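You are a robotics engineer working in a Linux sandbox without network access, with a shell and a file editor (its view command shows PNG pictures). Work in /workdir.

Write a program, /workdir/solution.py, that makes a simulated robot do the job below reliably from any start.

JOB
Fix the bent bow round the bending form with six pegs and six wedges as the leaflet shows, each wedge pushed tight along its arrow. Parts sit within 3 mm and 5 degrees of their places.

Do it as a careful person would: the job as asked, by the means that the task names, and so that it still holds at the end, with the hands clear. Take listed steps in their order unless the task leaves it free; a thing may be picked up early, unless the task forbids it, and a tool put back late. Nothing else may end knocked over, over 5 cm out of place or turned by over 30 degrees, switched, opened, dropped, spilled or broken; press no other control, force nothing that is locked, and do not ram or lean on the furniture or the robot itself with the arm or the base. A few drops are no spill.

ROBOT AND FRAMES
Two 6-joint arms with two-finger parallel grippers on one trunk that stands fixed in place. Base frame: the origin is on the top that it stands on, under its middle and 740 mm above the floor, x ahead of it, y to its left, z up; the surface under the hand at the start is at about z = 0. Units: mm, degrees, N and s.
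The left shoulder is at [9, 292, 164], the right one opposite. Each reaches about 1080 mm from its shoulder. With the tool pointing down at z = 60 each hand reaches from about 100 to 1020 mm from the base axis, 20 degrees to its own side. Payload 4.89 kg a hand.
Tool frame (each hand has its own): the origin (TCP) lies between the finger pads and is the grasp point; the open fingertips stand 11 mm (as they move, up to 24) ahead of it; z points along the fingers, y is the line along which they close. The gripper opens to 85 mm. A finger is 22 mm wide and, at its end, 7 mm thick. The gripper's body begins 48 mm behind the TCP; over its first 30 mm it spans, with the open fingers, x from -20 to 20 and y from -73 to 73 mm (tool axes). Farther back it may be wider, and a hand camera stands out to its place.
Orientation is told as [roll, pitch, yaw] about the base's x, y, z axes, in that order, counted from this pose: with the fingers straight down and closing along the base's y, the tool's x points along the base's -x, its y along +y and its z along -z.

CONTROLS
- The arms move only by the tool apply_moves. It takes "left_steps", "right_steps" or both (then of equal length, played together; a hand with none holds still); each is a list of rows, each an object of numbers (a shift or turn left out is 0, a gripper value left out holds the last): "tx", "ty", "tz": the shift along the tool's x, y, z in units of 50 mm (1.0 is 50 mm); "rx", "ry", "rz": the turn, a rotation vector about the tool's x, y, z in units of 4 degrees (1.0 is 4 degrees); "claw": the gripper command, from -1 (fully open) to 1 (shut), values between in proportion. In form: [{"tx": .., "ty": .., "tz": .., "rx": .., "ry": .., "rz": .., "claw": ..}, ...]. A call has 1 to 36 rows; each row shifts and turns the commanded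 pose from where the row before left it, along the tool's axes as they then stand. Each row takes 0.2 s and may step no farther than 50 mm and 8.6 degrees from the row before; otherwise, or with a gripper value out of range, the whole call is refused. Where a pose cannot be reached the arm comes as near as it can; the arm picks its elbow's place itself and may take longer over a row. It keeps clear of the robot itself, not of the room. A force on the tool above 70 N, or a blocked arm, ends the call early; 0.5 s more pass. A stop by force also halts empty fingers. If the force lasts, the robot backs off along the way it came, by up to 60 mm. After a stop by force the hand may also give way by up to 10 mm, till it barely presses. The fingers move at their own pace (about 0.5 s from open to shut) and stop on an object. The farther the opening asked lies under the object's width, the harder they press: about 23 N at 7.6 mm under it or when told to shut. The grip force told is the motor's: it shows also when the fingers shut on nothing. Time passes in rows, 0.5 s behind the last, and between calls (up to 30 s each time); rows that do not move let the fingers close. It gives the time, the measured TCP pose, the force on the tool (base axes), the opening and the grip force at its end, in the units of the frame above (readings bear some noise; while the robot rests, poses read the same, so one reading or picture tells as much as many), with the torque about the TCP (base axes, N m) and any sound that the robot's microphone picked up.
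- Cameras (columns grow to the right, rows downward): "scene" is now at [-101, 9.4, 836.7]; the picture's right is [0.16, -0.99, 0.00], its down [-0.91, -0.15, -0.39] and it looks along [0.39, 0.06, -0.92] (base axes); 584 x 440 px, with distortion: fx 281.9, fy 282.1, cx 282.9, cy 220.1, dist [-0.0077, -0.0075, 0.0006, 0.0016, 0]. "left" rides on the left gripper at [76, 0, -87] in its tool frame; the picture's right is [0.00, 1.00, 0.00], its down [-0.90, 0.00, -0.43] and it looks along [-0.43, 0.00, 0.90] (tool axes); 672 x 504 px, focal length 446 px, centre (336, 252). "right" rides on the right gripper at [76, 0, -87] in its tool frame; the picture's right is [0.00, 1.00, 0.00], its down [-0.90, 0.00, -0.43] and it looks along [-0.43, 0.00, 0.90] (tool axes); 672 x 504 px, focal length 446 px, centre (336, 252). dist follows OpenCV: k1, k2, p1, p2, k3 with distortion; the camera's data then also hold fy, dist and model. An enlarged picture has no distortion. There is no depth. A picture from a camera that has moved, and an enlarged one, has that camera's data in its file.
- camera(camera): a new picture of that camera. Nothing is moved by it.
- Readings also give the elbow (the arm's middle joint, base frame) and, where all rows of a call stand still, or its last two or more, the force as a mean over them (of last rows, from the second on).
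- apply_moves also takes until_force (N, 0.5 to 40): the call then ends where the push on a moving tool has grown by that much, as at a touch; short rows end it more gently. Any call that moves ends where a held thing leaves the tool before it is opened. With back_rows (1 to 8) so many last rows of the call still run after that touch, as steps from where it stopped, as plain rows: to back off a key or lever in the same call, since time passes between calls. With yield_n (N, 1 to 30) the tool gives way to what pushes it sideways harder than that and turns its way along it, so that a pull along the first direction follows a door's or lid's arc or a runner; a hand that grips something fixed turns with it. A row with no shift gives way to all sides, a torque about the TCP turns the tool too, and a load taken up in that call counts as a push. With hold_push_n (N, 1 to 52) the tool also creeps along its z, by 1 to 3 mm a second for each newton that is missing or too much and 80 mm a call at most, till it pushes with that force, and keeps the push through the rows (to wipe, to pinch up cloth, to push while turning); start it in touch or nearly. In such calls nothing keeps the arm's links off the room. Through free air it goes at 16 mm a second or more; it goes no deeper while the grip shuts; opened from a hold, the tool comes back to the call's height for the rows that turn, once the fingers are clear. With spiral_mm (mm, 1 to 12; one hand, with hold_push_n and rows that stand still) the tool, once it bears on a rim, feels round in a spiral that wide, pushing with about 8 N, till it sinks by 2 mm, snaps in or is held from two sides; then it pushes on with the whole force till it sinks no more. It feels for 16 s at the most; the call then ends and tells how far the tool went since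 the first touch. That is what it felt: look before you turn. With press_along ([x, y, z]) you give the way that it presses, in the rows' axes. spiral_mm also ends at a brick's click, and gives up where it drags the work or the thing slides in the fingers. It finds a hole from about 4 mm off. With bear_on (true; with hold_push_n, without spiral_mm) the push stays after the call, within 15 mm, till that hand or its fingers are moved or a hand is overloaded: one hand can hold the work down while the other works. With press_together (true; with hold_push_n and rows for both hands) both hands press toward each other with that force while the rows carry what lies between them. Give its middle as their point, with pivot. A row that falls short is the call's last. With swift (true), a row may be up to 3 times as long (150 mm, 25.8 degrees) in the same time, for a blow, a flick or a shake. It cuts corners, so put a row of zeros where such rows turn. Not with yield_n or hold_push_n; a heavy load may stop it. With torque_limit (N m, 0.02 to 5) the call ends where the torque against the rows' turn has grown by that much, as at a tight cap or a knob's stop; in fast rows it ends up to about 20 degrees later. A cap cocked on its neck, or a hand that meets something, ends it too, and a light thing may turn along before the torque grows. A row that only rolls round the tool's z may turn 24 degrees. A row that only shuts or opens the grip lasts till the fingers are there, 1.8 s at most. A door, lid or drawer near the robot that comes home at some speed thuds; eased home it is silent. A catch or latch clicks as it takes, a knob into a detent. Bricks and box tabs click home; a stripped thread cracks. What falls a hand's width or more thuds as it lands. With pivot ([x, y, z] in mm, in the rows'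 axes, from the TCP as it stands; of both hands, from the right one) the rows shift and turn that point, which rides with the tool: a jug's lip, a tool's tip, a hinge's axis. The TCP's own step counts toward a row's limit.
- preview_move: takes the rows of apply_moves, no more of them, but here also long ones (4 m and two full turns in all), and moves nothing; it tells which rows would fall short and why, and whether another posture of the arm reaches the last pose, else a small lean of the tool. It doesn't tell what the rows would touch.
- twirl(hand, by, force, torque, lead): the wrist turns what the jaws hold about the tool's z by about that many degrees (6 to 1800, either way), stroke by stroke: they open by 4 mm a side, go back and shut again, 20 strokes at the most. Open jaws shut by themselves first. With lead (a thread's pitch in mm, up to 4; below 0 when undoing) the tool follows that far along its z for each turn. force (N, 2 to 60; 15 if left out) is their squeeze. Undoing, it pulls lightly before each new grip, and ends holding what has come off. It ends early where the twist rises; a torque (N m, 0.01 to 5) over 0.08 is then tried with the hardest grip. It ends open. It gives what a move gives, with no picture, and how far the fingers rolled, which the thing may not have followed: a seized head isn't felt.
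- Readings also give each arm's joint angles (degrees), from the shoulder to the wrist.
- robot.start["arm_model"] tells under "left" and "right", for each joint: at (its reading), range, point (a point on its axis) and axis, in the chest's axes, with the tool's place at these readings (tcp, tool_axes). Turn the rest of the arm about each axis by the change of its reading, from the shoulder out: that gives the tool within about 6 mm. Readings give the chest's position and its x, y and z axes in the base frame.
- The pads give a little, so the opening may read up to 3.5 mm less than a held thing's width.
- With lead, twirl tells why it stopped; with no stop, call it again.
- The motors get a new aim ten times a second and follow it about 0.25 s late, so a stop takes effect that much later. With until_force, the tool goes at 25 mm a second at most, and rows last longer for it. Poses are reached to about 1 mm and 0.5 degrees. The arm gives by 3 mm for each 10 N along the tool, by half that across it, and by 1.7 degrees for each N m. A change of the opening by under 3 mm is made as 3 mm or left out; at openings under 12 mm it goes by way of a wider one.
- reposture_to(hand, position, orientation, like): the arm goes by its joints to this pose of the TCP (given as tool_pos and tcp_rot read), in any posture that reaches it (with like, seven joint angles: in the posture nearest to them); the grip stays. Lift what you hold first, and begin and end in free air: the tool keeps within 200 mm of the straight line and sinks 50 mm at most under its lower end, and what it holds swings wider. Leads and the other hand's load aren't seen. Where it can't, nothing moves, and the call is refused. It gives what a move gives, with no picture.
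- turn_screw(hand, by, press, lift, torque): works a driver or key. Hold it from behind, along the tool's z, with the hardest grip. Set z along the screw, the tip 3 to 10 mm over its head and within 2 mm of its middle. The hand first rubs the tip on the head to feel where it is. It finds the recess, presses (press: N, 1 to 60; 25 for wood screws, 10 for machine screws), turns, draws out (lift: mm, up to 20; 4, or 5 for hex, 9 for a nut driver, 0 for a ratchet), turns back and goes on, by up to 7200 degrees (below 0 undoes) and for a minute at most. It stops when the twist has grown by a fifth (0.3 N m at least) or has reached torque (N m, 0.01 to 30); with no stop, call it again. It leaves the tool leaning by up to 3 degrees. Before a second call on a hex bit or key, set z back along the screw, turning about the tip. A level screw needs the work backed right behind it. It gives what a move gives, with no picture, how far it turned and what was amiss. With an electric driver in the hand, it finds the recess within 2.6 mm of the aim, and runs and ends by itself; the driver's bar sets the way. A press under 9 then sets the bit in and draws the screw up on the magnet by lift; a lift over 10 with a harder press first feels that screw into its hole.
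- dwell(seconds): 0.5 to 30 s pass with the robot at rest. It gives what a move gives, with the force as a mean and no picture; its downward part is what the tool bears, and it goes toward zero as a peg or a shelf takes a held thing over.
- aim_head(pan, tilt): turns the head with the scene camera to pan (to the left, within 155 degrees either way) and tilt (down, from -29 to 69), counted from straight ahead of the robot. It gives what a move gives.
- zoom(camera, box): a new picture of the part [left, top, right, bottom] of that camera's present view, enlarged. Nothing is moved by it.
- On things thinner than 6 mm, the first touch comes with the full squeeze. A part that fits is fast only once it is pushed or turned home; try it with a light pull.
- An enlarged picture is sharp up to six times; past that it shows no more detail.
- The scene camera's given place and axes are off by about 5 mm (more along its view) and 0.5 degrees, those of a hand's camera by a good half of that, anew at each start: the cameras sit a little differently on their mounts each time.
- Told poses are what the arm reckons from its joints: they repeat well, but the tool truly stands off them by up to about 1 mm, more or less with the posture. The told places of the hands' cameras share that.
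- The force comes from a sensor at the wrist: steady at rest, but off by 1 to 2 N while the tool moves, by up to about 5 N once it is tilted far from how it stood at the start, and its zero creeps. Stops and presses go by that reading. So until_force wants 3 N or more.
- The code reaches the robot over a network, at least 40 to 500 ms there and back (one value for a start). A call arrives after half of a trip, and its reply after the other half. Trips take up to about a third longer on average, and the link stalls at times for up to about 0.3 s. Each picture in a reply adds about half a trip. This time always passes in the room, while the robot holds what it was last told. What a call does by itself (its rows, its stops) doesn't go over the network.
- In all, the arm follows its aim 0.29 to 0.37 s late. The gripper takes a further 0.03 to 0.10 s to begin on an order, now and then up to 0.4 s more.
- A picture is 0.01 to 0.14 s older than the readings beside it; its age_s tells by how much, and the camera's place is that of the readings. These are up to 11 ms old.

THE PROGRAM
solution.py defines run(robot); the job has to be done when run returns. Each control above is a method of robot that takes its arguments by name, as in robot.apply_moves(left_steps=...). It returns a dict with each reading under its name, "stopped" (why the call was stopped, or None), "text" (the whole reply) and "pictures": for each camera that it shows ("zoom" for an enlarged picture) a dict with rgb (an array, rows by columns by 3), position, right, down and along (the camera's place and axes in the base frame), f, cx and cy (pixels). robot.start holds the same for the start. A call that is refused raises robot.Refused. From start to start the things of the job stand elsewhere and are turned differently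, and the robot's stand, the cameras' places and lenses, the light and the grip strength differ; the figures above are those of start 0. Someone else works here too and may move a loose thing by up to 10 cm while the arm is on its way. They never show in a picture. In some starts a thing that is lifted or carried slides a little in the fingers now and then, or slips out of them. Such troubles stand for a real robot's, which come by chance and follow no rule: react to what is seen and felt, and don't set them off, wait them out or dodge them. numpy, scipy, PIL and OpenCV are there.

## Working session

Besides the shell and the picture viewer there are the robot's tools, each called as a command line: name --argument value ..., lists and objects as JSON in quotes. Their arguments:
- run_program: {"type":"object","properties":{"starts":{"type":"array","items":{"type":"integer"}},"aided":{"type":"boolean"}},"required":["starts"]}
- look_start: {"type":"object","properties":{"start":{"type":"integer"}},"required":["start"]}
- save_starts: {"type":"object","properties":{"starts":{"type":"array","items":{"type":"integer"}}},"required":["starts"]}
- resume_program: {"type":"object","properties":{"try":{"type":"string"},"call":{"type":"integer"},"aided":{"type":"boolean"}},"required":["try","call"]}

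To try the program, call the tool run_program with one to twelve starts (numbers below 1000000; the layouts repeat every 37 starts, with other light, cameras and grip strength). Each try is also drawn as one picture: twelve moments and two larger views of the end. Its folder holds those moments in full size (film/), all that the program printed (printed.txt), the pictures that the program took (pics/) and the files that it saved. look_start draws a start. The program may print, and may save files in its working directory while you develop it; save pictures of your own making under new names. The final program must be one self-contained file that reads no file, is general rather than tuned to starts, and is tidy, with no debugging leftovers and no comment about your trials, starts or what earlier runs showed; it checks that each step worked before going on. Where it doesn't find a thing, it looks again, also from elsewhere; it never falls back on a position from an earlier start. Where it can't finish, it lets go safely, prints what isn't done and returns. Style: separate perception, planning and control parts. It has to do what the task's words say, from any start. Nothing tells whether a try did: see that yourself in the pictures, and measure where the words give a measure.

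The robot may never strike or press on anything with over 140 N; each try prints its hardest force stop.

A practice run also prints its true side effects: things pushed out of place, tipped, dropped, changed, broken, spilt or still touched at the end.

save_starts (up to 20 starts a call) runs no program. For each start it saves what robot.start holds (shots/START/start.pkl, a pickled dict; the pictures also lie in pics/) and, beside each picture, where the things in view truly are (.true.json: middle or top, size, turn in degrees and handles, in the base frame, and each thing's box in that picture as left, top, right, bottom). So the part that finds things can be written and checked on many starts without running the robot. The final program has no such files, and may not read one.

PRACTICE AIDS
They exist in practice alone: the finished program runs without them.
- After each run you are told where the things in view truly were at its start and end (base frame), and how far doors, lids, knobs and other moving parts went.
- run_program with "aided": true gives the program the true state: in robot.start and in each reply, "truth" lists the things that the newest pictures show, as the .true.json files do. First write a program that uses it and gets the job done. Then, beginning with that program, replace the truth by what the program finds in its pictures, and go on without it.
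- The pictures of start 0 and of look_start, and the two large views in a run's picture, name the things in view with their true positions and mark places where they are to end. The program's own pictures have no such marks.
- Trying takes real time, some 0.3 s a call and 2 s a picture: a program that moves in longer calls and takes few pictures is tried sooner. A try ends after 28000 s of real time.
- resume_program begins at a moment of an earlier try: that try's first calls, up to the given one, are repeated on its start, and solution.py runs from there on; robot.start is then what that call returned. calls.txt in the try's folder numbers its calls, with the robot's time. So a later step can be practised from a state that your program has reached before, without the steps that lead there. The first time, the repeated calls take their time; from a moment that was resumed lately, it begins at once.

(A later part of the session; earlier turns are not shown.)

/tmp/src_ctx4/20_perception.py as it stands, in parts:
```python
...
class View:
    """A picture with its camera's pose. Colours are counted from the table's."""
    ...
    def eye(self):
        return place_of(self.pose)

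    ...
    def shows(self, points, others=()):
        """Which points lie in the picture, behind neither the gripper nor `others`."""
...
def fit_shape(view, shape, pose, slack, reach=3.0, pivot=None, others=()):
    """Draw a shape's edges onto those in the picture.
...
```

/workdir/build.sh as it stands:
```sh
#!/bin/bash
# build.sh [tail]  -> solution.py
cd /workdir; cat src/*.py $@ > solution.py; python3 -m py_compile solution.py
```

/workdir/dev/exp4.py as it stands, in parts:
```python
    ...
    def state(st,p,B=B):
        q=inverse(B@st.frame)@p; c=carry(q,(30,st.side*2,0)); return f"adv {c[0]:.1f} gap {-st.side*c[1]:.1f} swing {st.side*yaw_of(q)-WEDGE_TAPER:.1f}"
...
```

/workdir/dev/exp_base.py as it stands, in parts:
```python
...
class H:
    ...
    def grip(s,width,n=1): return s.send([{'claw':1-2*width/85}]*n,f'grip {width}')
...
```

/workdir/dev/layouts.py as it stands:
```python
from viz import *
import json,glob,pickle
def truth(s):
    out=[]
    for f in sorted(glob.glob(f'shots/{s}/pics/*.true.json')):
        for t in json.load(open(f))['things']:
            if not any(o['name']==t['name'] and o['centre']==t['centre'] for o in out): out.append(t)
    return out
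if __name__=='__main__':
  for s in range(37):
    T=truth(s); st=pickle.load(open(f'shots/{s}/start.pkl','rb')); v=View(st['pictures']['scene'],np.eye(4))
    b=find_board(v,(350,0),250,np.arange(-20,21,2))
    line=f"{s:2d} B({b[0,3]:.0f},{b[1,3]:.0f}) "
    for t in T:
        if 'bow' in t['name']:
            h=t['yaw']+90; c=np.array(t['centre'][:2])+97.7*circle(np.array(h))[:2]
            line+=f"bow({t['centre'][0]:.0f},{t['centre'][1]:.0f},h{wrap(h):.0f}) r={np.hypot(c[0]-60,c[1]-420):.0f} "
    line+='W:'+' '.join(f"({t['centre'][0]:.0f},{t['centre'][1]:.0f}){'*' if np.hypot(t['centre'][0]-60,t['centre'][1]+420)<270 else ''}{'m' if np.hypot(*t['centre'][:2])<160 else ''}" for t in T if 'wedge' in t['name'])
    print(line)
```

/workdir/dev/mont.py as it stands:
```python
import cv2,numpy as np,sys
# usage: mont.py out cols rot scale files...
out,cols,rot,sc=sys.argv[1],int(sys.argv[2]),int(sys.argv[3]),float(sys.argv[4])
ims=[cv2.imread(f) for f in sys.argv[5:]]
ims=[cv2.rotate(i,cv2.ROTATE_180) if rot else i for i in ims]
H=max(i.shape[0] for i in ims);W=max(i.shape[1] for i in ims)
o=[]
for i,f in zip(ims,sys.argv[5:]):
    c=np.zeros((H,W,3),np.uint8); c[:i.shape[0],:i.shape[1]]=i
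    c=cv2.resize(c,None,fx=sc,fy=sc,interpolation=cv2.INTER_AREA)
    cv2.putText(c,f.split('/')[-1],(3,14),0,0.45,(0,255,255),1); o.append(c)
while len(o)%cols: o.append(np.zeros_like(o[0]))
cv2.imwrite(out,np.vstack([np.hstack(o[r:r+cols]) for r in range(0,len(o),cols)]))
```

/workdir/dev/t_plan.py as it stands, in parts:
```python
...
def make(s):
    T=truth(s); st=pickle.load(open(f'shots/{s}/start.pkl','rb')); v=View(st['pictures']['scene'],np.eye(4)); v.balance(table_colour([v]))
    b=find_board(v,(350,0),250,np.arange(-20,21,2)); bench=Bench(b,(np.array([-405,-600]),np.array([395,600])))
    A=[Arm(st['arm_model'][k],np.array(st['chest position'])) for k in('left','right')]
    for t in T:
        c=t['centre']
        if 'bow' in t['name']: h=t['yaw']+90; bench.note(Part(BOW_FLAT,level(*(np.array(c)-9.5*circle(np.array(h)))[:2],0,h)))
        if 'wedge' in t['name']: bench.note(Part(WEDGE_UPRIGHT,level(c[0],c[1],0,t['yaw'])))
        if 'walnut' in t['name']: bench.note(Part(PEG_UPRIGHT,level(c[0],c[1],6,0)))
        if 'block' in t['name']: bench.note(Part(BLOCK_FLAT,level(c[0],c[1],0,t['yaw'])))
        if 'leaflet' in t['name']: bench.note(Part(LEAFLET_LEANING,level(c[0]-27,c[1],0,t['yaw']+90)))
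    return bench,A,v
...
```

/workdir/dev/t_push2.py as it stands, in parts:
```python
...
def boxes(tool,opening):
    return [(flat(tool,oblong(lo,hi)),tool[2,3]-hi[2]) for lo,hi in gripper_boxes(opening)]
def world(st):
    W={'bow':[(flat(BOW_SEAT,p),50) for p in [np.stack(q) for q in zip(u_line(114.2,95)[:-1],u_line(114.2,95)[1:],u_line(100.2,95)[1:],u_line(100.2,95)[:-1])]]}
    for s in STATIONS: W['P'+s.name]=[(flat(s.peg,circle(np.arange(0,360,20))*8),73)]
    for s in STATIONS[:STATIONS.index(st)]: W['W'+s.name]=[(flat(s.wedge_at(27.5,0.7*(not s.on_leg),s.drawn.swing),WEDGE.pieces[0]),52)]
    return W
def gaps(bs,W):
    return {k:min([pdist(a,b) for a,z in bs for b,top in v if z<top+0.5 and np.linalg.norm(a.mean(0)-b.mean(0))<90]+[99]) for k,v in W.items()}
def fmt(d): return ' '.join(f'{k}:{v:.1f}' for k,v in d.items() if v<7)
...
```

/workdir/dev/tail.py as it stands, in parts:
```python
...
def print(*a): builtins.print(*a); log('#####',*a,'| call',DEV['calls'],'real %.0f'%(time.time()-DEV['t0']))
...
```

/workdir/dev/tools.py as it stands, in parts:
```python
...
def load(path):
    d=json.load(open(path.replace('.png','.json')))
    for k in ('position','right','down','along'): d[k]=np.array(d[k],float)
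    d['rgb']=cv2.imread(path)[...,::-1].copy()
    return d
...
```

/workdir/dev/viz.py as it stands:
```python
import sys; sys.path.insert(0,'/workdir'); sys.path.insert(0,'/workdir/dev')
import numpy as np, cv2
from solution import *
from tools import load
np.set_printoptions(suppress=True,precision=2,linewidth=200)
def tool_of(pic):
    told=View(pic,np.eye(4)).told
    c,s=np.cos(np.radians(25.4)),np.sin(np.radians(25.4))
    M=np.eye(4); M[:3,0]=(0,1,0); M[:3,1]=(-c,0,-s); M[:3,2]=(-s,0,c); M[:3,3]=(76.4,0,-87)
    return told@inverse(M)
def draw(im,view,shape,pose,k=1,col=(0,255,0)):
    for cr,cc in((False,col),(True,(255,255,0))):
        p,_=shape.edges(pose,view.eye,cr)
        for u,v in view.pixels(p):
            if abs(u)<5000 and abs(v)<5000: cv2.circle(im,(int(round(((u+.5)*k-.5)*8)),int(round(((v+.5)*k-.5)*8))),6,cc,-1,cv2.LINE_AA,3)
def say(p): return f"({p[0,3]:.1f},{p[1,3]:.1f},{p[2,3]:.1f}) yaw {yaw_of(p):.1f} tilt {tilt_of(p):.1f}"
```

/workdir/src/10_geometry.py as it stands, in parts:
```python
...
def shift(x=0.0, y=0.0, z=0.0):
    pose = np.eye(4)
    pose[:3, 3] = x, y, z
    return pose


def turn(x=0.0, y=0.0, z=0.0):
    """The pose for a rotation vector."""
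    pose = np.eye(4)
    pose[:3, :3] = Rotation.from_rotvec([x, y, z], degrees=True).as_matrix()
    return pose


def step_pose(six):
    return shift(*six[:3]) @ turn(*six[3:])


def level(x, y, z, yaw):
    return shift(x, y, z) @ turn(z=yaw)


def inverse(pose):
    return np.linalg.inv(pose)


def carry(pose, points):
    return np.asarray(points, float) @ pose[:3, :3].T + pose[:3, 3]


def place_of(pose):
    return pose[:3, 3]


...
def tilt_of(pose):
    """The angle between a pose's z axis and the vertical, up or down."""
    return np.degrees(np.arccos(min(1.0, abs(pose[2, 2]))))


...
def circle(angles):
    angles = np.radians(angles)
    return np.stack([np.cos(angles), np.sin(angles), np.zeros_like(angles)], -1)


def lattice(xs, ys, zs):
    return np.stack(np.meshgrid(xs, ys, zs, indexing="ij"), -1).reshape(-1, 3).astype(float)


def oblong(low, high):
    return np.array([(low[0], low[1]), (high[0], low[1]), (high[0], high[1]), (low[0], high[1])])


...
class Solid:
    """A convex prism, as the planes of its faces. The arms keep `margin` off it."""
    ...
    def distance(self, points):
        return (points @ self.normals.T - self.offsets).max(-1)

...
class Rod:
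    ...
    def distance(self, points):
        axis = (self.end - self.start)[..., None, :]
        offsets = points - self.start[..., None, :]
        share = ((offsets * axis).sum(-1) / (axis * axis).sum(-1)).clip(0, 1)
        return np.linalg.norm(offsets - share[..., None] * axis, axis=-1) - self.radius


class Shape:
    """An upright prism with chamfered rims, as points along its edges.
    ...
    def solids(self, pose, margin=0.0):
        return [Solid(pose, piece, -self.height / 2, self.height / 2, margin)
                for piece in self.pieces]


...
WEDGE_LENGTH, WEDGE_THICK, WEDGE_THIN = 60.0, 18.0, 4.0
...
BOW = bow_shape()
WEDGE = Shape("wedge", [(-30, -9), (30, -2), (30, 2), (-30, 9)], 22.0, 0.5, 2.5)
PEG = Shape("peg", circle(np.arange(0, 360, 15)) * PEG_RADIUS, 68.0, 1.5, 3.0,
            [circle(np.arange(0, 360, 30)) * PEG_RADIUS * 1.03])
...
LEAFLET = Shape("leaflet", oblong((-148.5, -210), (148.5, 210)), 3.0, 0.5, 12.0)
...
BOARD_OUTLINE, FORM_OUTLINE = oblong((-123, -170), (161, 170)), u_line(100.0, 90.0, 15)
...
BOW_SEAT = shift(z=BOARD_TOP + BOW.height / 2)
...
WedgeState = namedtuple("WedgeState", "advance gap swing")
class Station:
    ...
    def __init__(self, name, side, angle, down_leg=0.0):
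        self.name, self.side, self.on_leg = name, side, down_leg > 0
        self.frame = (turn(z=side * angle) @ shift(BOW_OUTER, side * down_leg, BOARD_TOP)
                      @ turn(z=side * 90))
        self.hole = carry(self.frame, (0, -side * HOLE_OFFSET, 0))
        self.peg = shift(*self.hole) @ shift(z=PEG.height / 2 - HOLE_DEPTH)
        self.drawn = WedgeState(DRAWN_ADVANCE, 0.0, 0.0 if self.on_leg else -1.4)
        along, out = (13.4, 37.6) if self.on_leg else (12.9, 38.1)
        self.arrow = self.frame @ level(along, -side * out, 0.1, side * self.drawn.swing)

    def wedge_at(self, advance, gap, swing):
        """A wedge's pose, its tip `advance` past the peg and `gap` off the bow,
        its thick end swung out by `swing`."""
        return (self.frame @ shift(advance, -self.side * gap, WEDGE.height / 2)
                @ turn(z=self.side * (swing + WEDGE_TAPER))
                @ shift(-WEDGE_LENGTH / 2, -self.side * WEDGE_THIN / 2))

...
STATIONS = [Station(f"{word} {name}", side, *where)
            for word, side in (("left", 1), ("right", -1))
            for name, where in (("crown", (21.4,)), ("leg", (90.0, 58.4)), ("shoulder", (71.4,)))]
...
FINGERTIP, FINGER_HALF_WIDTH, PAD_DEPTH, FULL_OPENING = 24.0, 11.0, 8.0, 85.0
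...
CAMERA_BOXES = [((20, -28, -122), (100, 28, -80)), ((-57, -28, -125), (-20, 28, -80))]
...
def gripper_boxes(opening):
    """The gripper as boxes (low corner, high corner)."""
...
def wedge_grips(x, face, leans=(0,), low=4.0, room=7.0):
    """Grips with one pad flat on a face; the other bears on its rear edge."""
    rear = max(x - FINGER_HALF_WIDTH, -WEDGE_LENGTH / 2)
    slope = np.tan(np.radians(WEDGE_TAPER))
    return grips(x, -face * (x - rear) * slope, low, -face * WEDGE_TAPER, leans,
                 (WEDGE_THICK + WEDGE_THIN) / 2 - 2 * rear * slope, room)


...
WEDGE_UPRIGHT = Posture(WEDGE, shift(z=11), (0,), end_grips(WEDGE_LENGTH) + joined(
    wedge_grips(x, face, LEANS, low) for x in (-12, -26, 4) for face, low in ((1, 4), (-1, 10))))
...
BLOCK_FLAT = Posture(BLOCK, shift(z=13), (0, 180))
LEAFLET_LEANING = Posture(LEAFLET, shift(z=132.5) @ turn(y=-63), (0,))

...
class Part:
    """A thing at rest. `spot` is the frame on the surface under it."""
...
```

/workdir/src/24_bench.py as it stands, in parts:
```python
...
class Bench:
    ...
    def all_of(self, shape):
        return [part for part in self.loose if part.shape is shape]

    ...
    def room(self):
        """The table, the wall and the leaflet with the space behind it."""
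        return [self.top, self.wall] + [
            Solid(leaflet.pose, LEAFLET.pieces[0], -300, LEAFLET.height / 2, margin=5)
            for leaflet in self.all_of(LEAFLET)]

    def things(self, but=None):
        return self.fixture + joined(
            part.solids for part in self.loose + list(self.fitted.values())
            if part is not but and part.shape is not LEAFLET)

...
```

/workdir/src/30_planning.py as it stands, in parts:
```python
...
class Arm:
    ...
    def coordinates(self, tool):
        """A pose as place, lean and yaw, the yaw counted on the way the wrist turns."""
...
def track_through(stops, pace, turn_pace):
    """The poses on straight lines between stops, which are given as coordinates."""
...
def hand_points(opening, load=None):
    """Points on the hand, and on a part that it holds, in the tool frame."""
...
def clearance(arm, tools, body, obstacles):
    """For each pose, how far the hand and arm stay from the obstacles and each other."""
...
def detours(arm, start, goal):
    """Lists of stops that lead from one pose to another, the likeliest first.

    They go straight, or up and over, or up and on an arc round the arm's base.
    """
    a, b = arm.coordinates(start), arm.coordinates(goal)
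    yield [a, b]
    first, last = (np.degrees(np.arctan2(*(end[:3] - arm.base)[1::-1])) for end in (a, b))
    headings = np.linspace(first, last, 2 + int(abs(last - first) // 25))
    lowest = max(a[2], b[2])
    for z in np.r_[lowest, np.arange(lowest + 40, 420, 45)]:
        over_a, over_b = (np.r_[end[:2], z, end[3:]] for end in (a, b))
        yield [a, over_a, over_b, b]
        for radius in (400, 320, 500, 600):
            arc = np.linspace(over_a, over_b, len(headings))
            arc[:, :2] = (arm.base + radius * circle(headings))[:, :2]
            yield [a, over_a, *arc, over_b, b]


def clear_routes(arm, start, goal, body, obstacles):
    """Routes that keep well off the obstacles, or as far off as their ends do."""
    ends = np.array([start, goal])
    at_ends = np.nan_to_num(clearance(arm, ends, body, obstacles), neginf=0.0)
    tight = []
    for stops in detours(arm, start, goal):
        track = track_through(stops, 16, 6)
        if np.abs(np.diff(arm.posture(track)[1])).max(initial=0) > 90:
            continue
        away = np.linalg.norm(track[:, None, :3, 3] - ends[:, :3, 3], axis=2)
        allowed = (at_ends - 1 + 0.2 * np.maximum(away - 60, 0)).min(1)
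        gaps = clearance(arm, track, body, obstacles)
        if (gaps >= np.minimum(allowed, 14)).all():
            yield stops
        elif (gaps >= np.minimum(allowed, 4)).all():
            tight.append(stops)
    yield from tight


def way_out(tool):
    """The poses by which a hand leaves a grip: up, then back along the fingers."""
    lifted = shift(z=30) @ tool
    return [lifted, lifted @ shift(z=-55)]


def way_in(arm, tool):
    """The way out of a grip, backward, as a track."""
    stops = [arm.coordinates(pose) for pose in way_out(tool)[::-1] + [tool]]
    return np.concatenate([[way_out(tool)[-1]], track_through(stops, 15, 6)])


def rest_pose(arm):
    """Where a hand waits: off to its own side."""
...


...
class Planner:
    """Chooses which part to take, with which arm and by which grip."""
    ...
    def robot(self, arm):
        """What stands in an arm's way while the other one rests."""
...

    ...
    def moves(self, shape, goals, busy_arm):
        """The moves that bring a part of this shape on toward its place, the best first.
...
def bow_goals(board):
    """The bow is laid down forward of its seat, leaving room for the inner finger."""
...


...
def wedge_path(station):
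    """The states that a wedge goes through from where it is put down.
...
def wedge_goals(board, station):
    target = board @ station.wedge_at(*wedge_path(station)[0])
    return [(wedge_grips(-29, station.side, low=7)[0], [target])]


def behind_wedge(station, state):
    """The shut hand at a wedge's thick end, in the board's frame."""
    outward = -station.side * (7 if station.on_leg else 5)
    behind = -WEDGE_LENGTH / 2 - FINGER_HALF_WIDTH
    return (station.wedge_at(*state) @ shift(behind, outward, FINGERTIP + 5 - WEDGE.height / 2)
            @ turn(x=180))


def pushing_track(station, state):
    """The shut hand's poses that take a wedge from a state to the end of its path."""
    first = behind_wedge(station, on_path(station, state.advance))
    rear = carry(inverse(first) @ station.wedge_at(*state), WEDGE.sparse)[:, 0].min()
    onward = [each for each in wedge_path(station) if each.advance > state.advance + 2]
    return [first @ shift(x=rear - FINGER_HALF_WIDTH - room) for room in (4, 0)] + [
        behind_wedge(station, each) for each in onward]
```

```bash
cd /workdir; pkill -f t_plan.py; cat > /tmp/d.py <<'EOF'
import sys; sys.path.insert(0,'/workdir/dev')
from t_plan import *
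def why(bench,P,c):
    a=c.arm; obs=bench.room()+bench.things()+P.robot(a); body=hand_points(c.grip.opening); goal=way_out(c.take)[-1]
    print('goal',a.coordinates(goal).round(),'start',a.coordinates(rest_pose(a)).round(),'ends',clearance(a,np.array([rest_pose(a),goal]),body,obs))
    for stops in list(detours(a,rest_pose(a),goal))[:7]:
        tr=track_through(stops,16,6); g=clearance(a,tr,body,obs); i=g.argmin(); print('  ',len(stops),g[i].round(),i,len(tr),a.coordinates(tr[i]).round())
for s,shape in((1,WEDGE),(8,BOW),(18,BOW)):
    bench,A,v=make(s); P=Planner(bench,A)
    goals=bow_goals(bench.board) if shape is BOW else wedge_goals(bench.board,STATIONS[4])
    for c in itertools.islice(P.moves(shape,goals,A[1]),12):
        if not any(clear_routes(c.arm,rest_pose(c.arm),way_out(c.take)[-1],hand_points(c.grip.opening),bench.room()+bench.things()+P.robot(c.arm))): why(bench,P,c); break
for s in (12,22,28):
    bench,A,v=make(s); P=Planner(bench,A); st=STATIONS[0]
    g,(t,)=wedge_goals(bench.board,st)[0]; give=t@inverse(WEDGE_UPRIGHT.rest)@g.pose
    print(say(bench.board),say(bench.all_of(LEAFLET)[0].spot))
    for a in A: print(a.side,clearance(a,way_in(a,give),hand_points(g.opening),bench.room()+P.robot(a)).round())
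EOF
python3 /tmp/d.py
```

```text
goal [ 177. -260.  116.   -0.    0.  -90.] start [ -6. 794. 340.   0.  -0.  80.] ends [270.04  64.12]
   2 -inf 14 69 [ 34. 565. 291.   0.  -0.  43.]
   4 -inf 14 82 [ 32. 574. 340.   0.  -0.  44.]
   13 -46.0 102 116 [ 177. -260.  324.   -0.    0.  -90.]
   13 -46.0 93 107 [ 177. -260.  324.   -0.    0.  -90.]
   13 -46.0 125 139 [ 177. -260.  324.   -0.    0.  -90.]
   13 -46.0 141 155 [ 177. -260.  324.   -0.    0.  -90.]
   4 -inf 16 87 [ 32. 574. 380.   0.  -0.  44.]
goal [152. 268. 112.   0.  -0.  85.] start [  -6. -794.  340.   -0.   -0.  -80.] ends [270.02  43.18]
   2 -inf 14 69 [  28. -563.  290.   -0.   -0.  -44.]
   4 -inf 15 84 [  29. -560.  340.   -0.   -0.  -44.]
   13 -66.0 102 117 [152. 268. 325.   0.  -0.  85.]
   13 -66.0 93 108 [152. 268. 325.   0.  -0.  85.]
   13 -66.0 126 141 [152. 268. 325.   0.  -0.  85.]
   13 -66.0 141 156 [152. 268. 325.   0.  -0.  85.]
   4 -inf 17 88 [  29. -560.  380.   -0.   -0.  -44.]
goal [219. 299. 112.   0.   0. 107.] start [  -6. -794.  340.   -0.   -0.  -80.] ends [213.56  25.06]
   2 -inf 14 72 [  41. -567.  292.   -0.   -0.  -41.]
   4 -inf 14 86 [  39. -576.  340.   -0.   -0.  -43.]
   13 -59.0 104 119 [219. 299. 325.   0.   0. 107.]
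   13 -59.0 95 110 [219. 299. 325.   0.   0. 107.]
   13 -59.0 128 143 [219. 299. 325.   0.   0. 107.]
   13 -59.0 144 159 [219. 299. 325.   0.   0. 107.]
   4 -inf 16 90 [  39. -576.  380.   -0.   -0.  -43.]
(363.0,46.0,0.0) yaw 0.0 tilt 0.0 (595.0,16.0,0.0) yaw 1.0 tilt 0.0
1.0 [ 29.  23.  17.  10.   4.  -3. -10.]
-1.0 [ 29.  23.  17.  10.   4.  -3. -10.]
(355.5,-18.5,0.0) yaw 0.0 tilt 0.0 (597.0,0.0,0.0) yaw 0.0 tilt 0.0
1.0 [38. 32. 26. 20. 13.  7. -0.]
-1.0 [38. 32. 26. 20. 13.  7. -0.]
(352.5,52.0,0.0) yaw 0.0 tilt 0.0 (591.0,61.0,0.0) yaw 1.0 tilt 0.0
1.0 [35. 29. 23. 17. 10.  4. -3.]
-1.0 [35. 29. 23. 17. 10.  4. -3.]
```

```bash
cd /workdir; cat dev/t_push3.py; cat > /tmp/d.py <<'EOF'
import sys; sys.path.insert(0,'/workdir/dev')
from t_plan import *
import json
for s in range(37):
    T=truth(s); l=[t for t in T if 'leaflet' in t['name']]
    if not l: print(s,'no leaflet'); continue
    bench,A,v=make(s); out=[]
    for st in (STATIONS[0],STATIONS[3]):
        g,(t,)=wedge_goals(bench.board,st)[0]; give=t@inverse(WEDGE_UPRIGHT.rest)@g.pose
        lf=bench.room()[2:]
        out.append((clearance(A[1],give[None],hand_points(g.opening),lf).round()[0],clearance(A[1],bench.board@np.array(pushing_track(st,wedge_path(st)[0])),hand_points(0),lf).round().tolist()))
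    if out[0][1][0]<12: print(s,round(bench.board[0,3]),l[0]['centre'],l[0]['yaw'],out)
print(l)
EOF
python3 /tmp/d.py; grep "find leaflet" runs/01[67]*/log.txt | cut -c1-200
```

```text
from t_push2 import *
for st in STATIONS[3:]:
    W=world(st); path=wedge_path(st); w0=st.wedge_at(*path[0]); p=wedge_pusher(st)
    print(st.name,'down',fmt(gaps(boxes(w0@inverse(WEDGE_UPRIGHT.rest)@wedge_goals(np.eye(4),st)[0][0].pose,23),W)),'| start',fmt(gaps(boxes(w0@p@shift(x=-4),0),W)))
    for s in path+[(28,0.8*(not st.on_leg),st.drawn.swing)]: print('  ',tuple(s),'hand',fmt(gaps(boxes(st.wedge_at(*s)@p,0),W)),'| wedge',fmt(wg(st,s,W)))
from t_plan import make
for s in range(37):
    bench,A,v=make(s); bench.forget(*bench.all_of(LEAFLET)); L=find_parts(v,bench,LEAFLET,0.3)
    if not L: print(s,'no leaflet'); continue
    bench.note(L[0]); line=f'{s} leaf {say(inverse(bench.board)@L[0].spot)} '
    for st in STATIONS[0],STATIONS[3]:
        for arm in A:
            tools=[t[0]@inverse(WEDGE_UPRIGHT.rest)@g.pose for g,t in wedge_goals(bench.board,st)]
            push=bench.board@st.wedge_at(*wedge_path(st)[0])@wedge_pusher(st)@shift(x=-4)
            line+=' | '+' '.join(f'{clearance(arm,way_in(arm,t),hand_points(o),bench.room()[1:]).min():.0f}' for t,o in zip(tools+[push],(23,23,0)))
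    print(line)
0 334 [622.0, 72.0, 133.0] -91.0 [(np.float64(17.0), [10.0, 12.0, 18.0, 23.0, 27.0, 30.0]), (np.float64(16.0), [9.0, 11.0, 18.0, 22.0, 27.0, 29.0])]
1 360 [643.0, 61.0, 133.0] -90.0 [(np.float64(12.0), [5.0, 7.0, 14.0, 19.0, 23.0, 26.0]), (np.float64(14.0), [7.0, 9.0, 15.0, 20.0, 24.0, 27.0])]
4 352 [640.0, 125.0, 133.0] -93.0 [(np.float64(15.0), [8.0, 10.0, 17.0, 21.0, 25.0, 28.0]), (np.float64(14.0), [7.0, 9.0, 16.0, 21.0, 25.0, 28.0])]
5 356 [639.0, -52.0, 133.0] -89.0 [(np.float64(13.0), [6.0, 8.0, 15.0, 20.0, 24.0, 27.0]), (np.float64(14.0), [7.0, 9.0, 15.0, 20.0, 24.0, 27.0])]
7 357 [643.0, 43.0, 133.0] -87.0 [(np.float64(13.0), [6.0, 8.0, 15.0, 20.0, 25.0, 27.0]), (np.float64(18.0), [10.0, 13.0, 19.0, 23.0, 27.0, 30.0])]
12 363 [622.0, 16.0, 133.0] -89.0 [(np.float64(-10.0), [-17.0, -14.0, -8.0, -3.0, 1.0, 4.0]), (np.float64(-9.0), [-16.0, -13.0, -7.0, -2.0, 2.0, 4.0])]
13 345 [620.0, 56.0, 133.0] -89.0 [(np.float64(5.0), [-3.0, -0.0, 6.0, 11.0, 16.0, 19.0]), (np.float64(7.0), [0.0, 3.0, 9.0, 13.0, 17.0, 20.0])]
14 348 [620.0, 60.0, 133.0] -92.0 [(np.float64(3.0), [-4.0, -1.0, 5.0, 10.0, 14.0, 16.0]), (np.float64(2.0), [-6.0, -3.0, 3.0, 8.0, 13.0, 15.0])]
16 350 [626.0, 101.0, 133.0] -90.0 [(np.float64(7.0), [-0.0, 2.0, 8.0, 13.0, 18.0, 20.0]), (np.float64(7.0), [-0.0, 2.0, 8.0, 13.0, 18.0, 20.0])]
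17 354 [641.0, -64.0, 133.0] -91.0 [(np.float64(16.0), [9.0, 11.0, 17.0, 22.0, 27.0, 29.0]), (np.float64(17.0), [9.0, 12.0, 18.0, 23.0, 27.0, 30.0])]
20 346 [633.0, 21.0, 133.0] -92.0 [(np.float64(16.0), [9.0, 12.0, 18.0, 23.0, 27.0, 30.0]), (np.float64(16.0), [9.0, 12.0, 18.0, 23.0, 27.0, 30.0])]
21 360 [647.0, 17.0, 133.0] -91.0 [(np.float64(17.0), [10.0, 12.0, 19.0, 23.0, 28.0, 30.0]), (np.float64(16.0), [9.0, 11.0, 18.0, 23.0, 27.0, 30.0])]
22 356 [624.0, 0.0, 133.0] -90.0 [(np.float64(-0.0), [-7.0, -5.0, 1.0, 6.0, 10.0, 13.0]), (np.float64(-0.0), [-7.0, -5.0, 1.0, 6.0, 10.0, 13.0])]
23 351 [635.0, 38.0, 133.0] -90.0 [(np.float64(13.0), [6.0, 8.0, 15.0, 19.0, 24.0, 27.0]), (np.float64(15.0), [7.0, 10.0, 16.0, 21.0, 25.0, 27.0])]
25 340 [619.0, 55.0, 133.0] -89.0 [(np.float64(8.0), [1.0, 4.0, 10.0, 15.0, 19.0, 22.0]), (np.float64(9.0), [2.0, 5.0, 11.0, 15.0, 20.0, 22.0])]
27 300 [588.0, 68.0, 133.0] -90.0 [(np.float64(17.0), [10.0, 12.0, 19.0, 24.0, 28.0, 30.0]), (np.float64(17.0), [10.0, 12.0, 19.0, 24.0, 28.0, 30.0])]
28 352 [618.0, 61.0, 133.0] -89.0 [(np.float64(-3.0), [-10.0, -8.0, -2.0, 3.0, 8.0, 10.0]), (np.float64(-2.0), [-10.0, -7.0, -1.0, 4.0, 8.0, 11.0])]
29 357 [640.0, -6.0, 133.0] -90.0 [(np.float64(12.0), [5.0, 7.0, 14.0, 19.0, 23.0, 26.0]), (np.float64(14.0), [7.0, 9.0, 15.0, 20.0, 24.0, 27.0])]
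30 348 [632.0, 139.0, 133.0] -88.0 [(np.float64(16.0), [8.0, 11.0, 17.0, 22.0, 27.0, 29.0]), (np.float64(17.0), [10.0, 13.0, 19.0, 23.0, 28.0, 30.0])]
31 350 [624.0, 78.0, 133.0] -86.0 [(np.float64(5.0), [-2.0, -0.0, 7.0, 12.0, 16.0, 19.0]), (np.float64(8.0), [1.0, 4.0, 10.0, 14.0, 18.0, 21.0])]
33 351 [637.0, 36.0, 133.0] -88.0 [(np.float64(14.0), [6.0, 9.0, 15.0, 21.0, 25.0, 28.0]), (np.float64(17.0), [10.0, 13.0, 18.0, 23.0, 27.0, 30.0])]
35 352 [632.0, 56.0, 133.0] -91.0 [(np.float64(10.0), [3.0, 5.0, 11.0, 16.0, 20.0, 23.0]), (np.float64(9.0), [2.0, 4.0, 11.0, 15.0, 20.0, 22.0])]
[{'name': 'leaflet', 'centre': [645.0, 79.0, 133.0], 'size': [420.0, 193.0, 265.0], 'yaw': -88.0, 'tilt': 0, 'foot_top_z': [0.0, 265.0], 'box': [117, 109, 672, 504]}]
runs/016_start25/log.txt:  find leaflet [('LEAFLET_LEANING', '(595.5,58.0,-0.0) yaw 0.8 tilt 0.0', [])]
runs/016_start25/log.txt:  find leaflet [('LEAFLET_LEANING', '(609.9,55.1,0.0) yaw 1.1 tilt 0.0', [])]
runs/016_start25/log.txt:  find leaflet []
runs/017_start14/log.txt:  find leaflet [('LEAFLET_LEANING', '(606.5,63.1,0.0) yaw -1.3 tilt 0.0', [])]
runs/017_start14/log.txt:  find leaflet [('LEAFLET_LEANING', '(608.6,61.2,0.0) yaw -1.0 tilt 0.0', [])]
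runs/017_start14/log.txt:  find leaflet []
```

```bash
cd /workdir; grep "CAL" runs/017_start14/log.txt; ls runs/017_start14/pics | grep right | head -20; cat dev/tools.py | head -20; cat > /tmp/d.py <<'EOF'
import sys,glob,re; sys.path.insert(0,'/workdir/dev')
from viz import *
L=[l for l in open('runs/017_start14/log.txt') if 'CAL' in l][0]
n=[float(x) for x in re.findall(r'-?\d+\.?\d*',L)][:6]; mount=step_pose(n)
fs=sorted(glob.glob('runs/017_start14/pics/*right.png')); ims=[]
for f in [fs[1],fs[3]]+[f for f in fs if '243' in f or '242' in f or '219' in f or '218' in f][:2]:
    pic=load(f); v=View(pic,mount); im=pic['rgb'].copy()
    draw(im,v,LEAFLET,Part(LEAFLET_LEANING,level(608.6,61.2,0,-1)).pose); ims.append(im)
while len(ims)<4: ims.append(ims[0]*0)
cv2.imwrite('dev/a.png',cv2.resize(np.vstack([np.hstack(ims[:2]),np.hstack(ims[2:4])])[...,::-1],None,fx=.8,fy=.8,interpolation=cv2.INTER_AREA))
EOF
python3 /tmp/d.py
```

```text
  CAL [-0.42  2.33 -4.12] [-0.32  0.53  0.28] (352.2,45.2,0.0) yaw -0.2 tilt 0.0
  CAL [-0.78 -1.95 -3.37] [-0.11 -0.05 -0.06] (351.4,44.9,0.0) yaw 0.1 tilt 0.0
  CAL [0.95 1.37 0.31] [ 0.13  0.11 -0.22] (351.4,44.9,0.0) yaw 0.1 tilt 0.0
000_right.json
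000_right.png
024_right.json
024_right.png
027_right.json
027_right.png
031_right.json
031_right.png
034_right.json
034_right.png
038_right.json
038_right.png
112_right.json
112_right.png
123_right.json
123_right.png
130_right.json
130_right.png
138_right.json
138_right.png
import numpy as np, cv2, json
def load(path):
    d=json.load(open(path.replace('.png','.json')))
    for k in ('position','right','down','along'): d[k]=np.array(d[k],float)
    d['rgb']=cv2.imread(path)[...,::-1].copy()
    return d
def proj(p,P):
    d=np.asarray(P,float)-p['position']; z=d@p['along']
    return np.stack([p['cx']+p['f']*(d@p['right'])/z,p['cy']+p.get('fy',p['f'])*(d@p['down'])/z],-1)
def ray(p,uv):
    uv=np.asarray(uv,float)
    return p['along']+((uv[...,:1]-p['cx'])/p['f'])*p['right']+((uv[...,1:]-p['cy'])/p.get('fy',p['f']))*p['down']
def onplane(p,uv,z):
    r=ray(p,uv); return p['position']+r*((z-p['position'][2])/r[...,2:])
def ortho(p,z,x0,x1,y0,y1,res):
    xs=np.arange(x1,x0,-res); ys=np.arange(y1,y0,-res)
    X,Y=np.meshgrid(xs,ys,indexing='ij')
    uv=proj(p,np.stack([X,Y,np.full_like(X,z)],-1)).astype(np.float32)
    return cv2.remap(p['rgb'],uv[...,0],uv[...,1],cv2.INTER_CUBIC)
def tri(ps,uvs):
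```

View /workdir/dev/a.png

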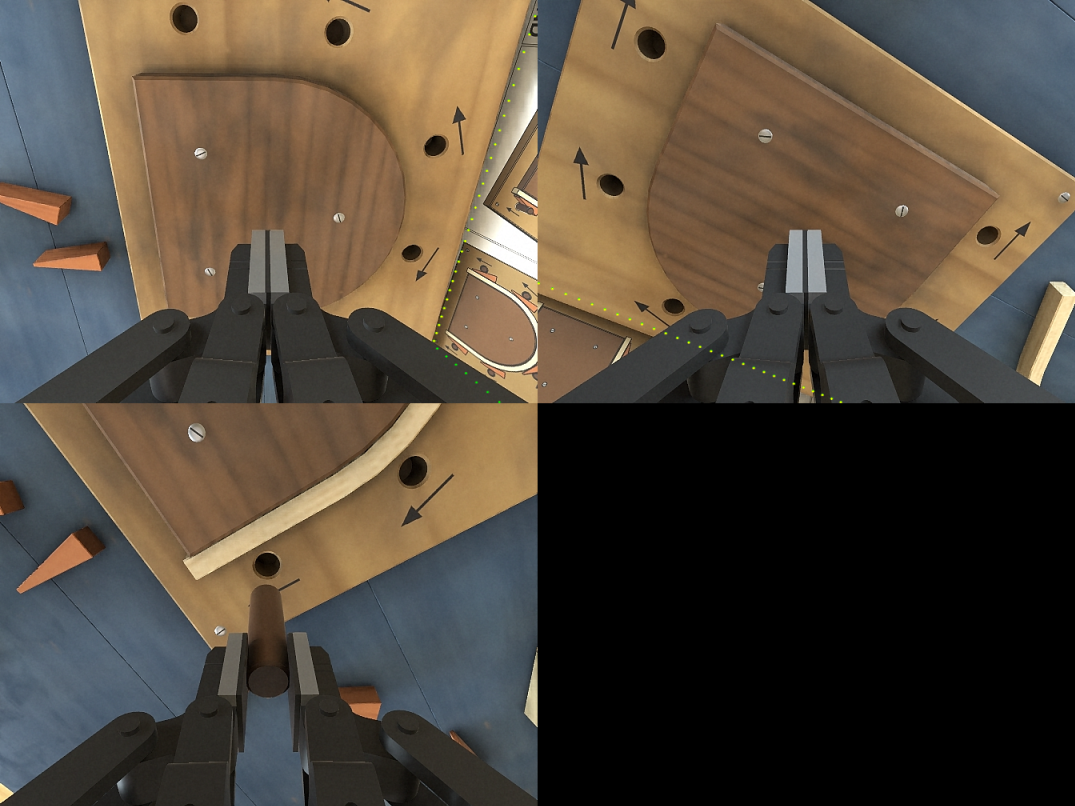

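```bash
cd /workdir; cat > /tmp/d.py <<'EOF'
import sys,glob,re; sys.path.insert(0,'/workdir/dev')
from viz import *
from layouts import truth
import pickle
ims=[]
for s in (12,14,22,3,25,28):
    st=pickle.load(open(f'shots/{s}/start.pkl','rb')); l=[t for t in truth(s) if 'leaflet' in t['name']][0]
    best=None
    for k in('left','right'):
        v=View(st['pictures'][k],np.eye(4)); P=Part(LEAFLET_LEANING,level(l['centre'][0]-29,l['centre'][1],0,l['yaw']+90))
        sh=v.shows(carry(P.pose,LEAFLET.sparse)).mean()
        if best is None or sh>best[0]: best=(sh,k,v,P)
    sh,k,v,P=best; im=st['pictures'][k]['rgb'].copy(); draw(im,v,LEAFLET,P.pose,col=(255,0,0)); draw(im,v,LEAFLET,shift(18)@P.pose,col=(0,255,0)); ims.append(im)
cv2.imwrite('dev/a.png',cv2.resize(np.vstack([np.hstack(ims[:3]),np.hstack(ims[3:6])])[...,::-1],None,fx=.7,fy=.7,interpolation=cv2.INTER_AREA))
EOF
python3 /tmp/d.py; python3 dev/mont.py dev/b.png 2 0 1.0 runs/017_start14/v054_leafl.jpg runs/016_start25/v0[45]*_leafl.jpg
```

```text
(no output)
```

View /workdir/dev/a.png

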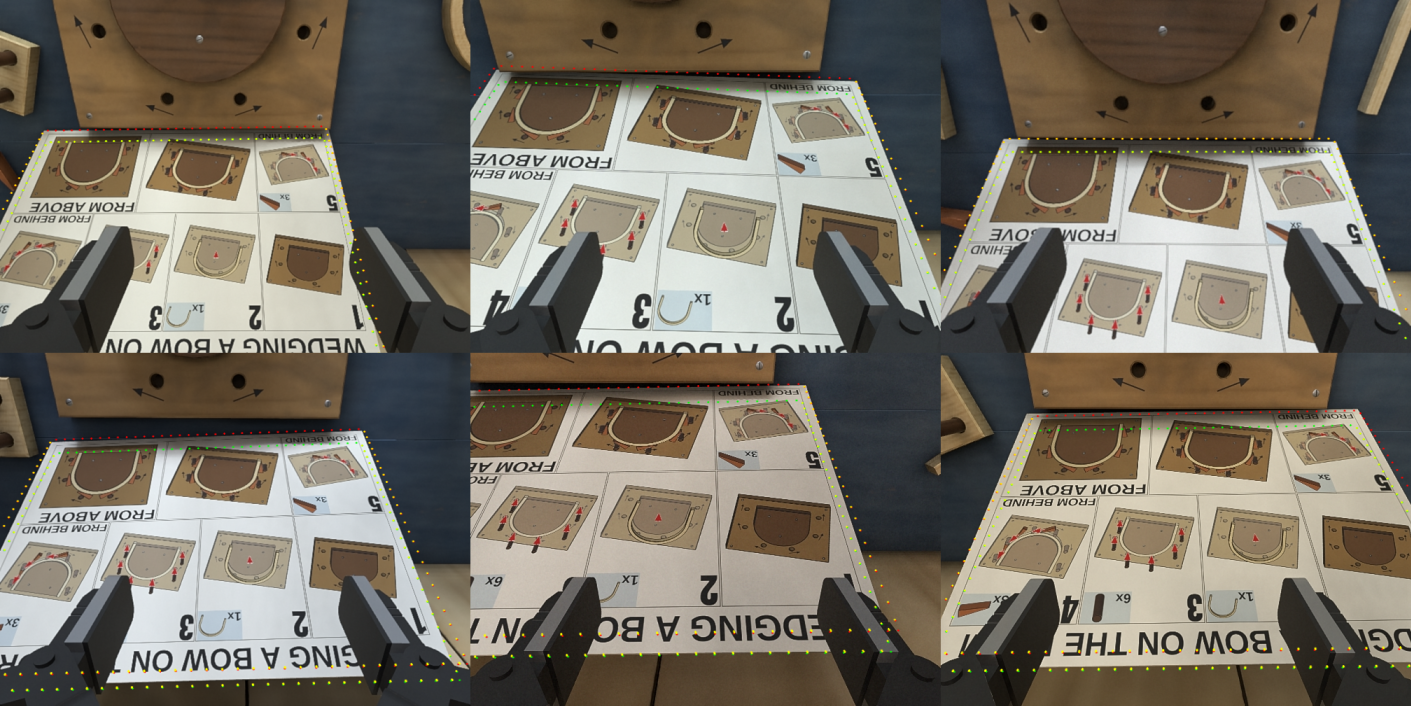

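View /workdir/dev/b.png

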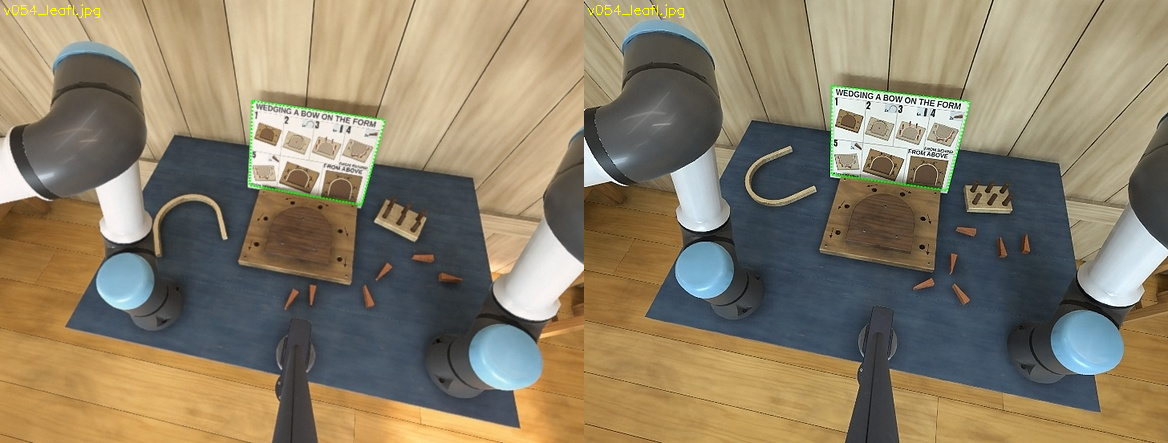

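```bash
cd /workdir; cat > /tmp/d.py <<'EOF'
import sys,glob,re; sys.path.insert(0,'/workdir/dev')
from viz import *
from layouts import truth
import pickle
for L,W in((297,420),(305,420)):
  S=Shape("l",oblong((-L/2,-W/2),(L/2,W/2)),1.0,0.2,8.0); R=[]
  for s in range(37):
    st=pickle.load(open(f'shots/{s}/start.pkl','rb')); l=[t for t in truth(s) if 'leaflet' in t['name']]
    if not l: continue
    l=l[0]; base=level(l['centre'][0],l['centre'][1],0,l['yaw']+90)
    for k in('left','right'):
        v=View(st['pictures'][k],np.eye(4),tool_of(st['pictures'][k])); P=base@shift(-20,0,132.5)@turn(y=-60)
        if v.shows(carry(P,S.points)).mean()<0.7: continue
        f=fit_shape(v,S,P,(8,8,8,2,2,2),8.0); d=inverse(base)@f.pose
        if f.support>0.5: R.append([f.support,*place_of(d),tilt_of(d),*carry(d,(-L/2,0,0))[[0,2]],*carry(d,(L/2,0,0))[[0,2]]])
  print(L,W,len(R)); print(np.median(R,0),np.std(R,0))
EOF
python3 /tmp/d.py
```

```text
297 420 5
[  0.72 -13.86  -2.39 129.04  58.57 -92.21   2.37  63.89 255.79] [0.04 3.33 2.78 2.17 0.92 3.18 1.85 4.52 3.01]
305 420 5
[  0.77 -15.56  -1.8  123.18  60.15 -91.3   -8.7   60.19 255.47] [0.03 2.79 1.87 2.2  0.26 3.26 2.42 2.37 2.02]
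```

```bash
cd /workdir; python3 - <<'EOF'
p='src/10_geometry.py'; s=open(p).read()
s=s.replace("shift(z=132.5) @ turn(y=-63)","shift(z=131) @ turn(y=-60)")
s=s.replace('''        self.frame = (turn(z=side''','''        self.lean = 15.0 if angle < 45 else 0.0  # of the hand, off the leaflet behind the crown
        self.frame = (turn(z=side''')
open(p,'w').write(s)
p='src/30_planning.py'; s=open(p).read()
a=s.index('    lowest = max(a[2], b[2])'); b=s.index('def clear_routes')
s=s[:a]+'''    for z in np.arange(min(a[2], b[2]), max(420, a[2] + 1, b[2] + 1), 45):
        over_a, over_b = (np.r_[end[:2], max(z, end[2]), end[3:]] for end in (a, b))
        yield [a, over_a, over_b, b]
        for radius in (400, 320, 500, 600):
            arc = np.linspace(a, b, len(headings))
            arc[:, :3] = arm.base * (1, 1, 0) + radius * circle(headings) + (0, 0, z)
            yield [a, over_a, *arc, over_b, b]


'''+s[b:]
s=s.replace("wedge_grips(-29, station.side, low=7)[0]","wedge_grips(-29, station.side, [station.lean], low=7)[0]")
a=s.index('    outward = -station.side * (7'); b=s.index('def pushing_track')
s=s[:a]+'''    outward = -station.side * (7 if station.on_leg else 5)
    lean = np.interp(state.advance, (10, 21), (station.lean, 0))
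    top_edge = station.wedge_at(*state) @ shift(-WEDGE_LENGTH / 2, outward, WEDGE.height / 2)
    return (top_edge @ turn(y=lean) @ shift(-FINGER_HALF_WIDTH, 0, FINGERTIP + 5 - WEDGE.height)
            @ turn(x=180))


'''+s[b:]
open(p,'w').write(s)
EOF
./build.sh; sed -i 's/c\[0\]-27,/c[0]-18,/' dev/t_plan.py; cat dev/t_push2.py | head -30; cat > dev/t_push3.py <<'EOF'
from t_push2 import *
for st in STATIONS[3:]:
    W=world(st); path=wedge_path(st); w0=st.wedge_at(*path[0]); tr=pushing_track(st,path[0])
    print(st.name,'down',fmt(gaps(boxes(w0@inverse(WEDGE_UPRIGHT.rest)@wedge_goals(np.eye(4),st)[0][0].pose,23),W)))
    for t in tr+[behind_wedge(st,WedgeState(28,0.8*(not st.on_leg),st.drawn.swing))]: print('  hand',fmt(gaps(boxes(t,0),W)))
from t_plan import make
for s in (12,22,28,14):
    bench,A,v=make(s); out=[]
    for st in (STATIONS[0],STATIONS[3]):
        g,(t,)=wedge_goals(bench.board,st)[0]; give=t@inverse(WEDGE_UPRIGHT.rest)@g.pose; lf=bench.room()[2:]
        print(s,clearance(A[1],give[None],hand_points(g.opening),lf).round(),clearance(A[1],bench.board@np.array(pushing_track(st,wedge_path(st)[0])),hand_points(0),lf).round())
EOF
python3 dev/t_push3.py
```

```text
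from viz import *
import itertools
def pdist(A,B):
    def one(A,B):
        e=np.roll(B,-1,0)-B; d=A[:,None]-B; s=((d*e).sum(-1)/(e*e).sum(-1)).clip(0,1); return np.linalg.norm(d-s[...,None]*e,axis=-1).min()
    def sep(A,B):
        n=outward_normals(B)[:,:2]; n=n*np.sign((n*(B-B.mean(0))).sum(1))[:,None]
        return ((A[:,None]-B)*n).sum(-1).min(0).max()
    s=max(sep(A,B),sep(B,A))
    return s if s<0 else min(one(A,B),one(B,A))
def flat(pose,o): return carry(pose,np.c_[o[:,:2],np.zeros(len(o))])[:,:2]
def boxes(tool,opening):
    return [(flat(tool,oblong(lo,hi)),tool[2,3]-hi[2]) for lo,hi in gripper_boxes(opening)]
def world(st):
    W={'bow':[(flat(BOW_SEAT,p),50) for p in [np.stack(q) for q in zip(u_line(114.2,95)[:-1],u_line(114.2,95)[1:],u_line(100.2,95)[1:],u_line(100.2,95)[:-1])]]}
    for s in STATIONS: W['P'+s.name]=[(flat(s.peg,circle(np.arange(0,360,20))*8),73)]
    for s in STATIONS[:STATIONS.index(st)]: W['W'+s.name]=[(flat(s.wedge_at(27.5,0.7*(not s.on_leg),s.drawn.swing),WEDGE.pieces[0]),52)]
    return W
def gaps(bs,W):
    return {k:min([pdist(a,b) for a,z in bs for b,top in v if z<top+0.5 and np.linalg.norm(a.mean(0)-b.mean(0))<90]+[99]) for k,v in W.items()}
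def fmt(d): return ' '.join(f'{k}:{v:.1f}' for k,v in d.items() if v<7)
def wg(st,s,W): return gaps([(flat(st.wedge_at(*s),WEDGE.pieces[0]),30)],W)
if __name__=='__main__':
    st=STATIONS[3]; W=world(st)
    print('put down')
    for adv,swing,gap in itertools.product((-2,0,3,6),(13,17,21,25),(2,)):
        w=st.wedge_at(adv,gap,swing)
        print(adv,swing,'wedge',fmt(wg(st,(adv,gap,swing),W)),*['| '+fmt(gaps(boxes(w@inverse(WEDGE_UPRIGHT.rest)@wedge_grips(x,st.side,low=7)[0].pose,23),W)) for x in(-29,-24)])
    print('feasible swings')
    for adv in(6,10,14,18,22,25,27):
right crown down Wleft crown:2.7
  hand 
  hand 
  hand 
  hand Wleft crown:6.6
  hand Wleft crown:4.0
  hand bow:4.8 Wleft crown:3.2
  hand bow:4.3 Wleft crown:6.5
right leg down bow:3.5
  hand 
  hand 
  hand 
  hand bow:7.0
  hand bow:2.5
  hand bow:2.3
  hand bow:2.0
right shoulder down 
  hand 
  hand 
  hand 
  hand 
  hand 
  hand bow:4.8
  hand bow:4.3
12 [3.] [-0.  2.  9.  8.  8. 10.]
12 [4.] [-0.  2. 10.  9.  8. 11.]
22 [12.] [ 9. 10. 18. 17. 17. 19.]
22 [12.] [ 9. 10. 18. 17. 17. 19.]
28 [10.] [ 6.  8. 15. 14. 14. 16.]
28 [10.] [ 6.  8. 16. 15. 14. 17.]
14 [15.] [11. 13. 22. 20. 20. 22.]
14 [14.] [11. 13. 20. 19. 19. 21.]
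```

```bash
cd /workdir; sed -i 's/-300, LEAFLET.height \/ 2, margin=5)/-300, LEAFLET.height \/ 2)/' src/24_bench.py; ./build.sh; cat > dev/t_push4.py <<'EOF'
from viz import *
def dense(o): return np.vstack([lattice(*(np.linspace(a,b,int((b-a)/1.5)+2) for a,b in zip(lo,hi))) for lo,hi in gripper_boxes(o)+CAMERA_BOXES if lo[2]>-70 or 0]+[hand_points(o)])
for st in STATIONS:
    W={'bow':BOW.solids(BOW_SEAT),'board':[Solid(np.eye(4),BOARD_OUTLINE,0,30)],'form':[Solid(np.eye(4),FORM_OUTLINE,0,54)]}
    for s in STATIONS: W['P'+s.name]=PEG.solids(s.peg)
    for s in STATIONS[:STATIONS.index(st)]: W['W'+s.name]=WEDGE.solids(s.wedge_at(28.5,0.7*(not s.on_leg),s.drawn.swing))
    def g(t,o):
        p=carry(t,dense(o)); return ' '.join(f'{k}:{d:.1f}' for k,v in W.items() for d in [min(x.distance(p).min() for x in v)] if d<4.9)
    path=wedge_path(st); gr,(t,)=wedge_goals(np.eye(4),st)[0]
    print(st.name,'down',g(t@inverse(WEDGE_UPRIGHT.rest)@gr.pose,23),'| push',' / '.join(g(t,0) for t in pushing_track(st,path[0])+[behind_wedge(st,WedgeState(28,0.8*(not st.on_leg),st.drawn.swing))]))
EOF
python3 dev/t_push4.py;  export OMP_NUM_THREADS=1 OPENBLAS_NUM_THREADS=1; (python3 dev/t_plan.py $(seq 0 2 36) > dev/plan_a.txt 2>&1 &) ; timeout 500 python3 dev/t_plan.py $(seq 1 2 36) > dev/plan_b.txt 2>&1; sleep 45;  sort -n dev/plan_a.txt dev/plan_b.txt | cut -c1-140
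```

```text
left crown down  | push  /  /  /  /  / bow:4.8 / bow:4.8
left leg down bow:3.5 | push Pleft shoulder:2.0 / Pleft shoulder:2.0 /  /  / bow:2.5 / bow:2.3 / bow:2.0
left shoulder down  | push  /  /  /  /  /  / bow:4.7
right crown down Wleft crown:2.6 | push  /  /  /  /  / bow:4.8 Wleft crown:4.2 / bow:4.8
right leg down bow:3.5 | push Pright shoulder:2.0 / Pright shoulder:2.0 /  /  / bow:2.5 / bow:2.3 / bow:2.0
right shoulder down  | push  /  /  /  /  /  / bow:4.7
0 Lr0>L | R R | R R R R xxxRr40>R 14
1 L | R R | R R R R R R 7
2 L | R R | R R R R L NONE[(array([213., -65.]), 78)] 5
3 Lr0>L | R R | R R R L Rr0>R 7
4 L | R R | R R R R L Rr20>L 5
5 L | R R | R R R Rr20>R Rr0e>R 11
6 L | R R | R R R R R R 5
7 L | R R | R R R R R R 6
8 R | R R | R R L R Rr20>R 4
9 L | R R | R R R R L Rr0>L 5
10 L | R R | R R R R R Rr20>L 6
11 L | R R | R R R R R Rr0>R 6
12 L | R R | R R R L 7
13 R | R R | R R R R L 7
14 L | R R | R R R R R R 6
15 L | R R | R R R R R R 6
16 L | R R | R R R R R 7
17 L | R R | R R R R R 4
18 R | R R | R R L L Rr0>R 8
19 R | R R | R R R xL 6
20 L | R R | R R R R R Rr20>R 9
21 L | R R | R R R R xL 6
22 L | R R | R R R R NONE[(array([ 242., -199.]), -162)] 7
23 Lr0>L | R R | R R R R R Rr20>R 9
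24 R | R R | R R R L 4
25 L | R R | R R R xR L Rr20>R 10
26 L | R R | R R R R Rr20>R Rr20>R 11
27 L | R R | R R R R Rr0e>L Rr0>L 9
28 Lr0>L | R R | R R R R L 11
29 L | R R | R R R R 3
30 L | R R | R R R R R L 7
31 L | R R | R R R R R Rr20>R 6
32 L | R R | R R R R R L 7
33 L | R R | R R R R R 3
34 L | R R | R R R xL L Rr40>L 10
35 L | R R | R R R R R Rr0e>R 6
36 L | R R | R R R R Rr20>R 6
```

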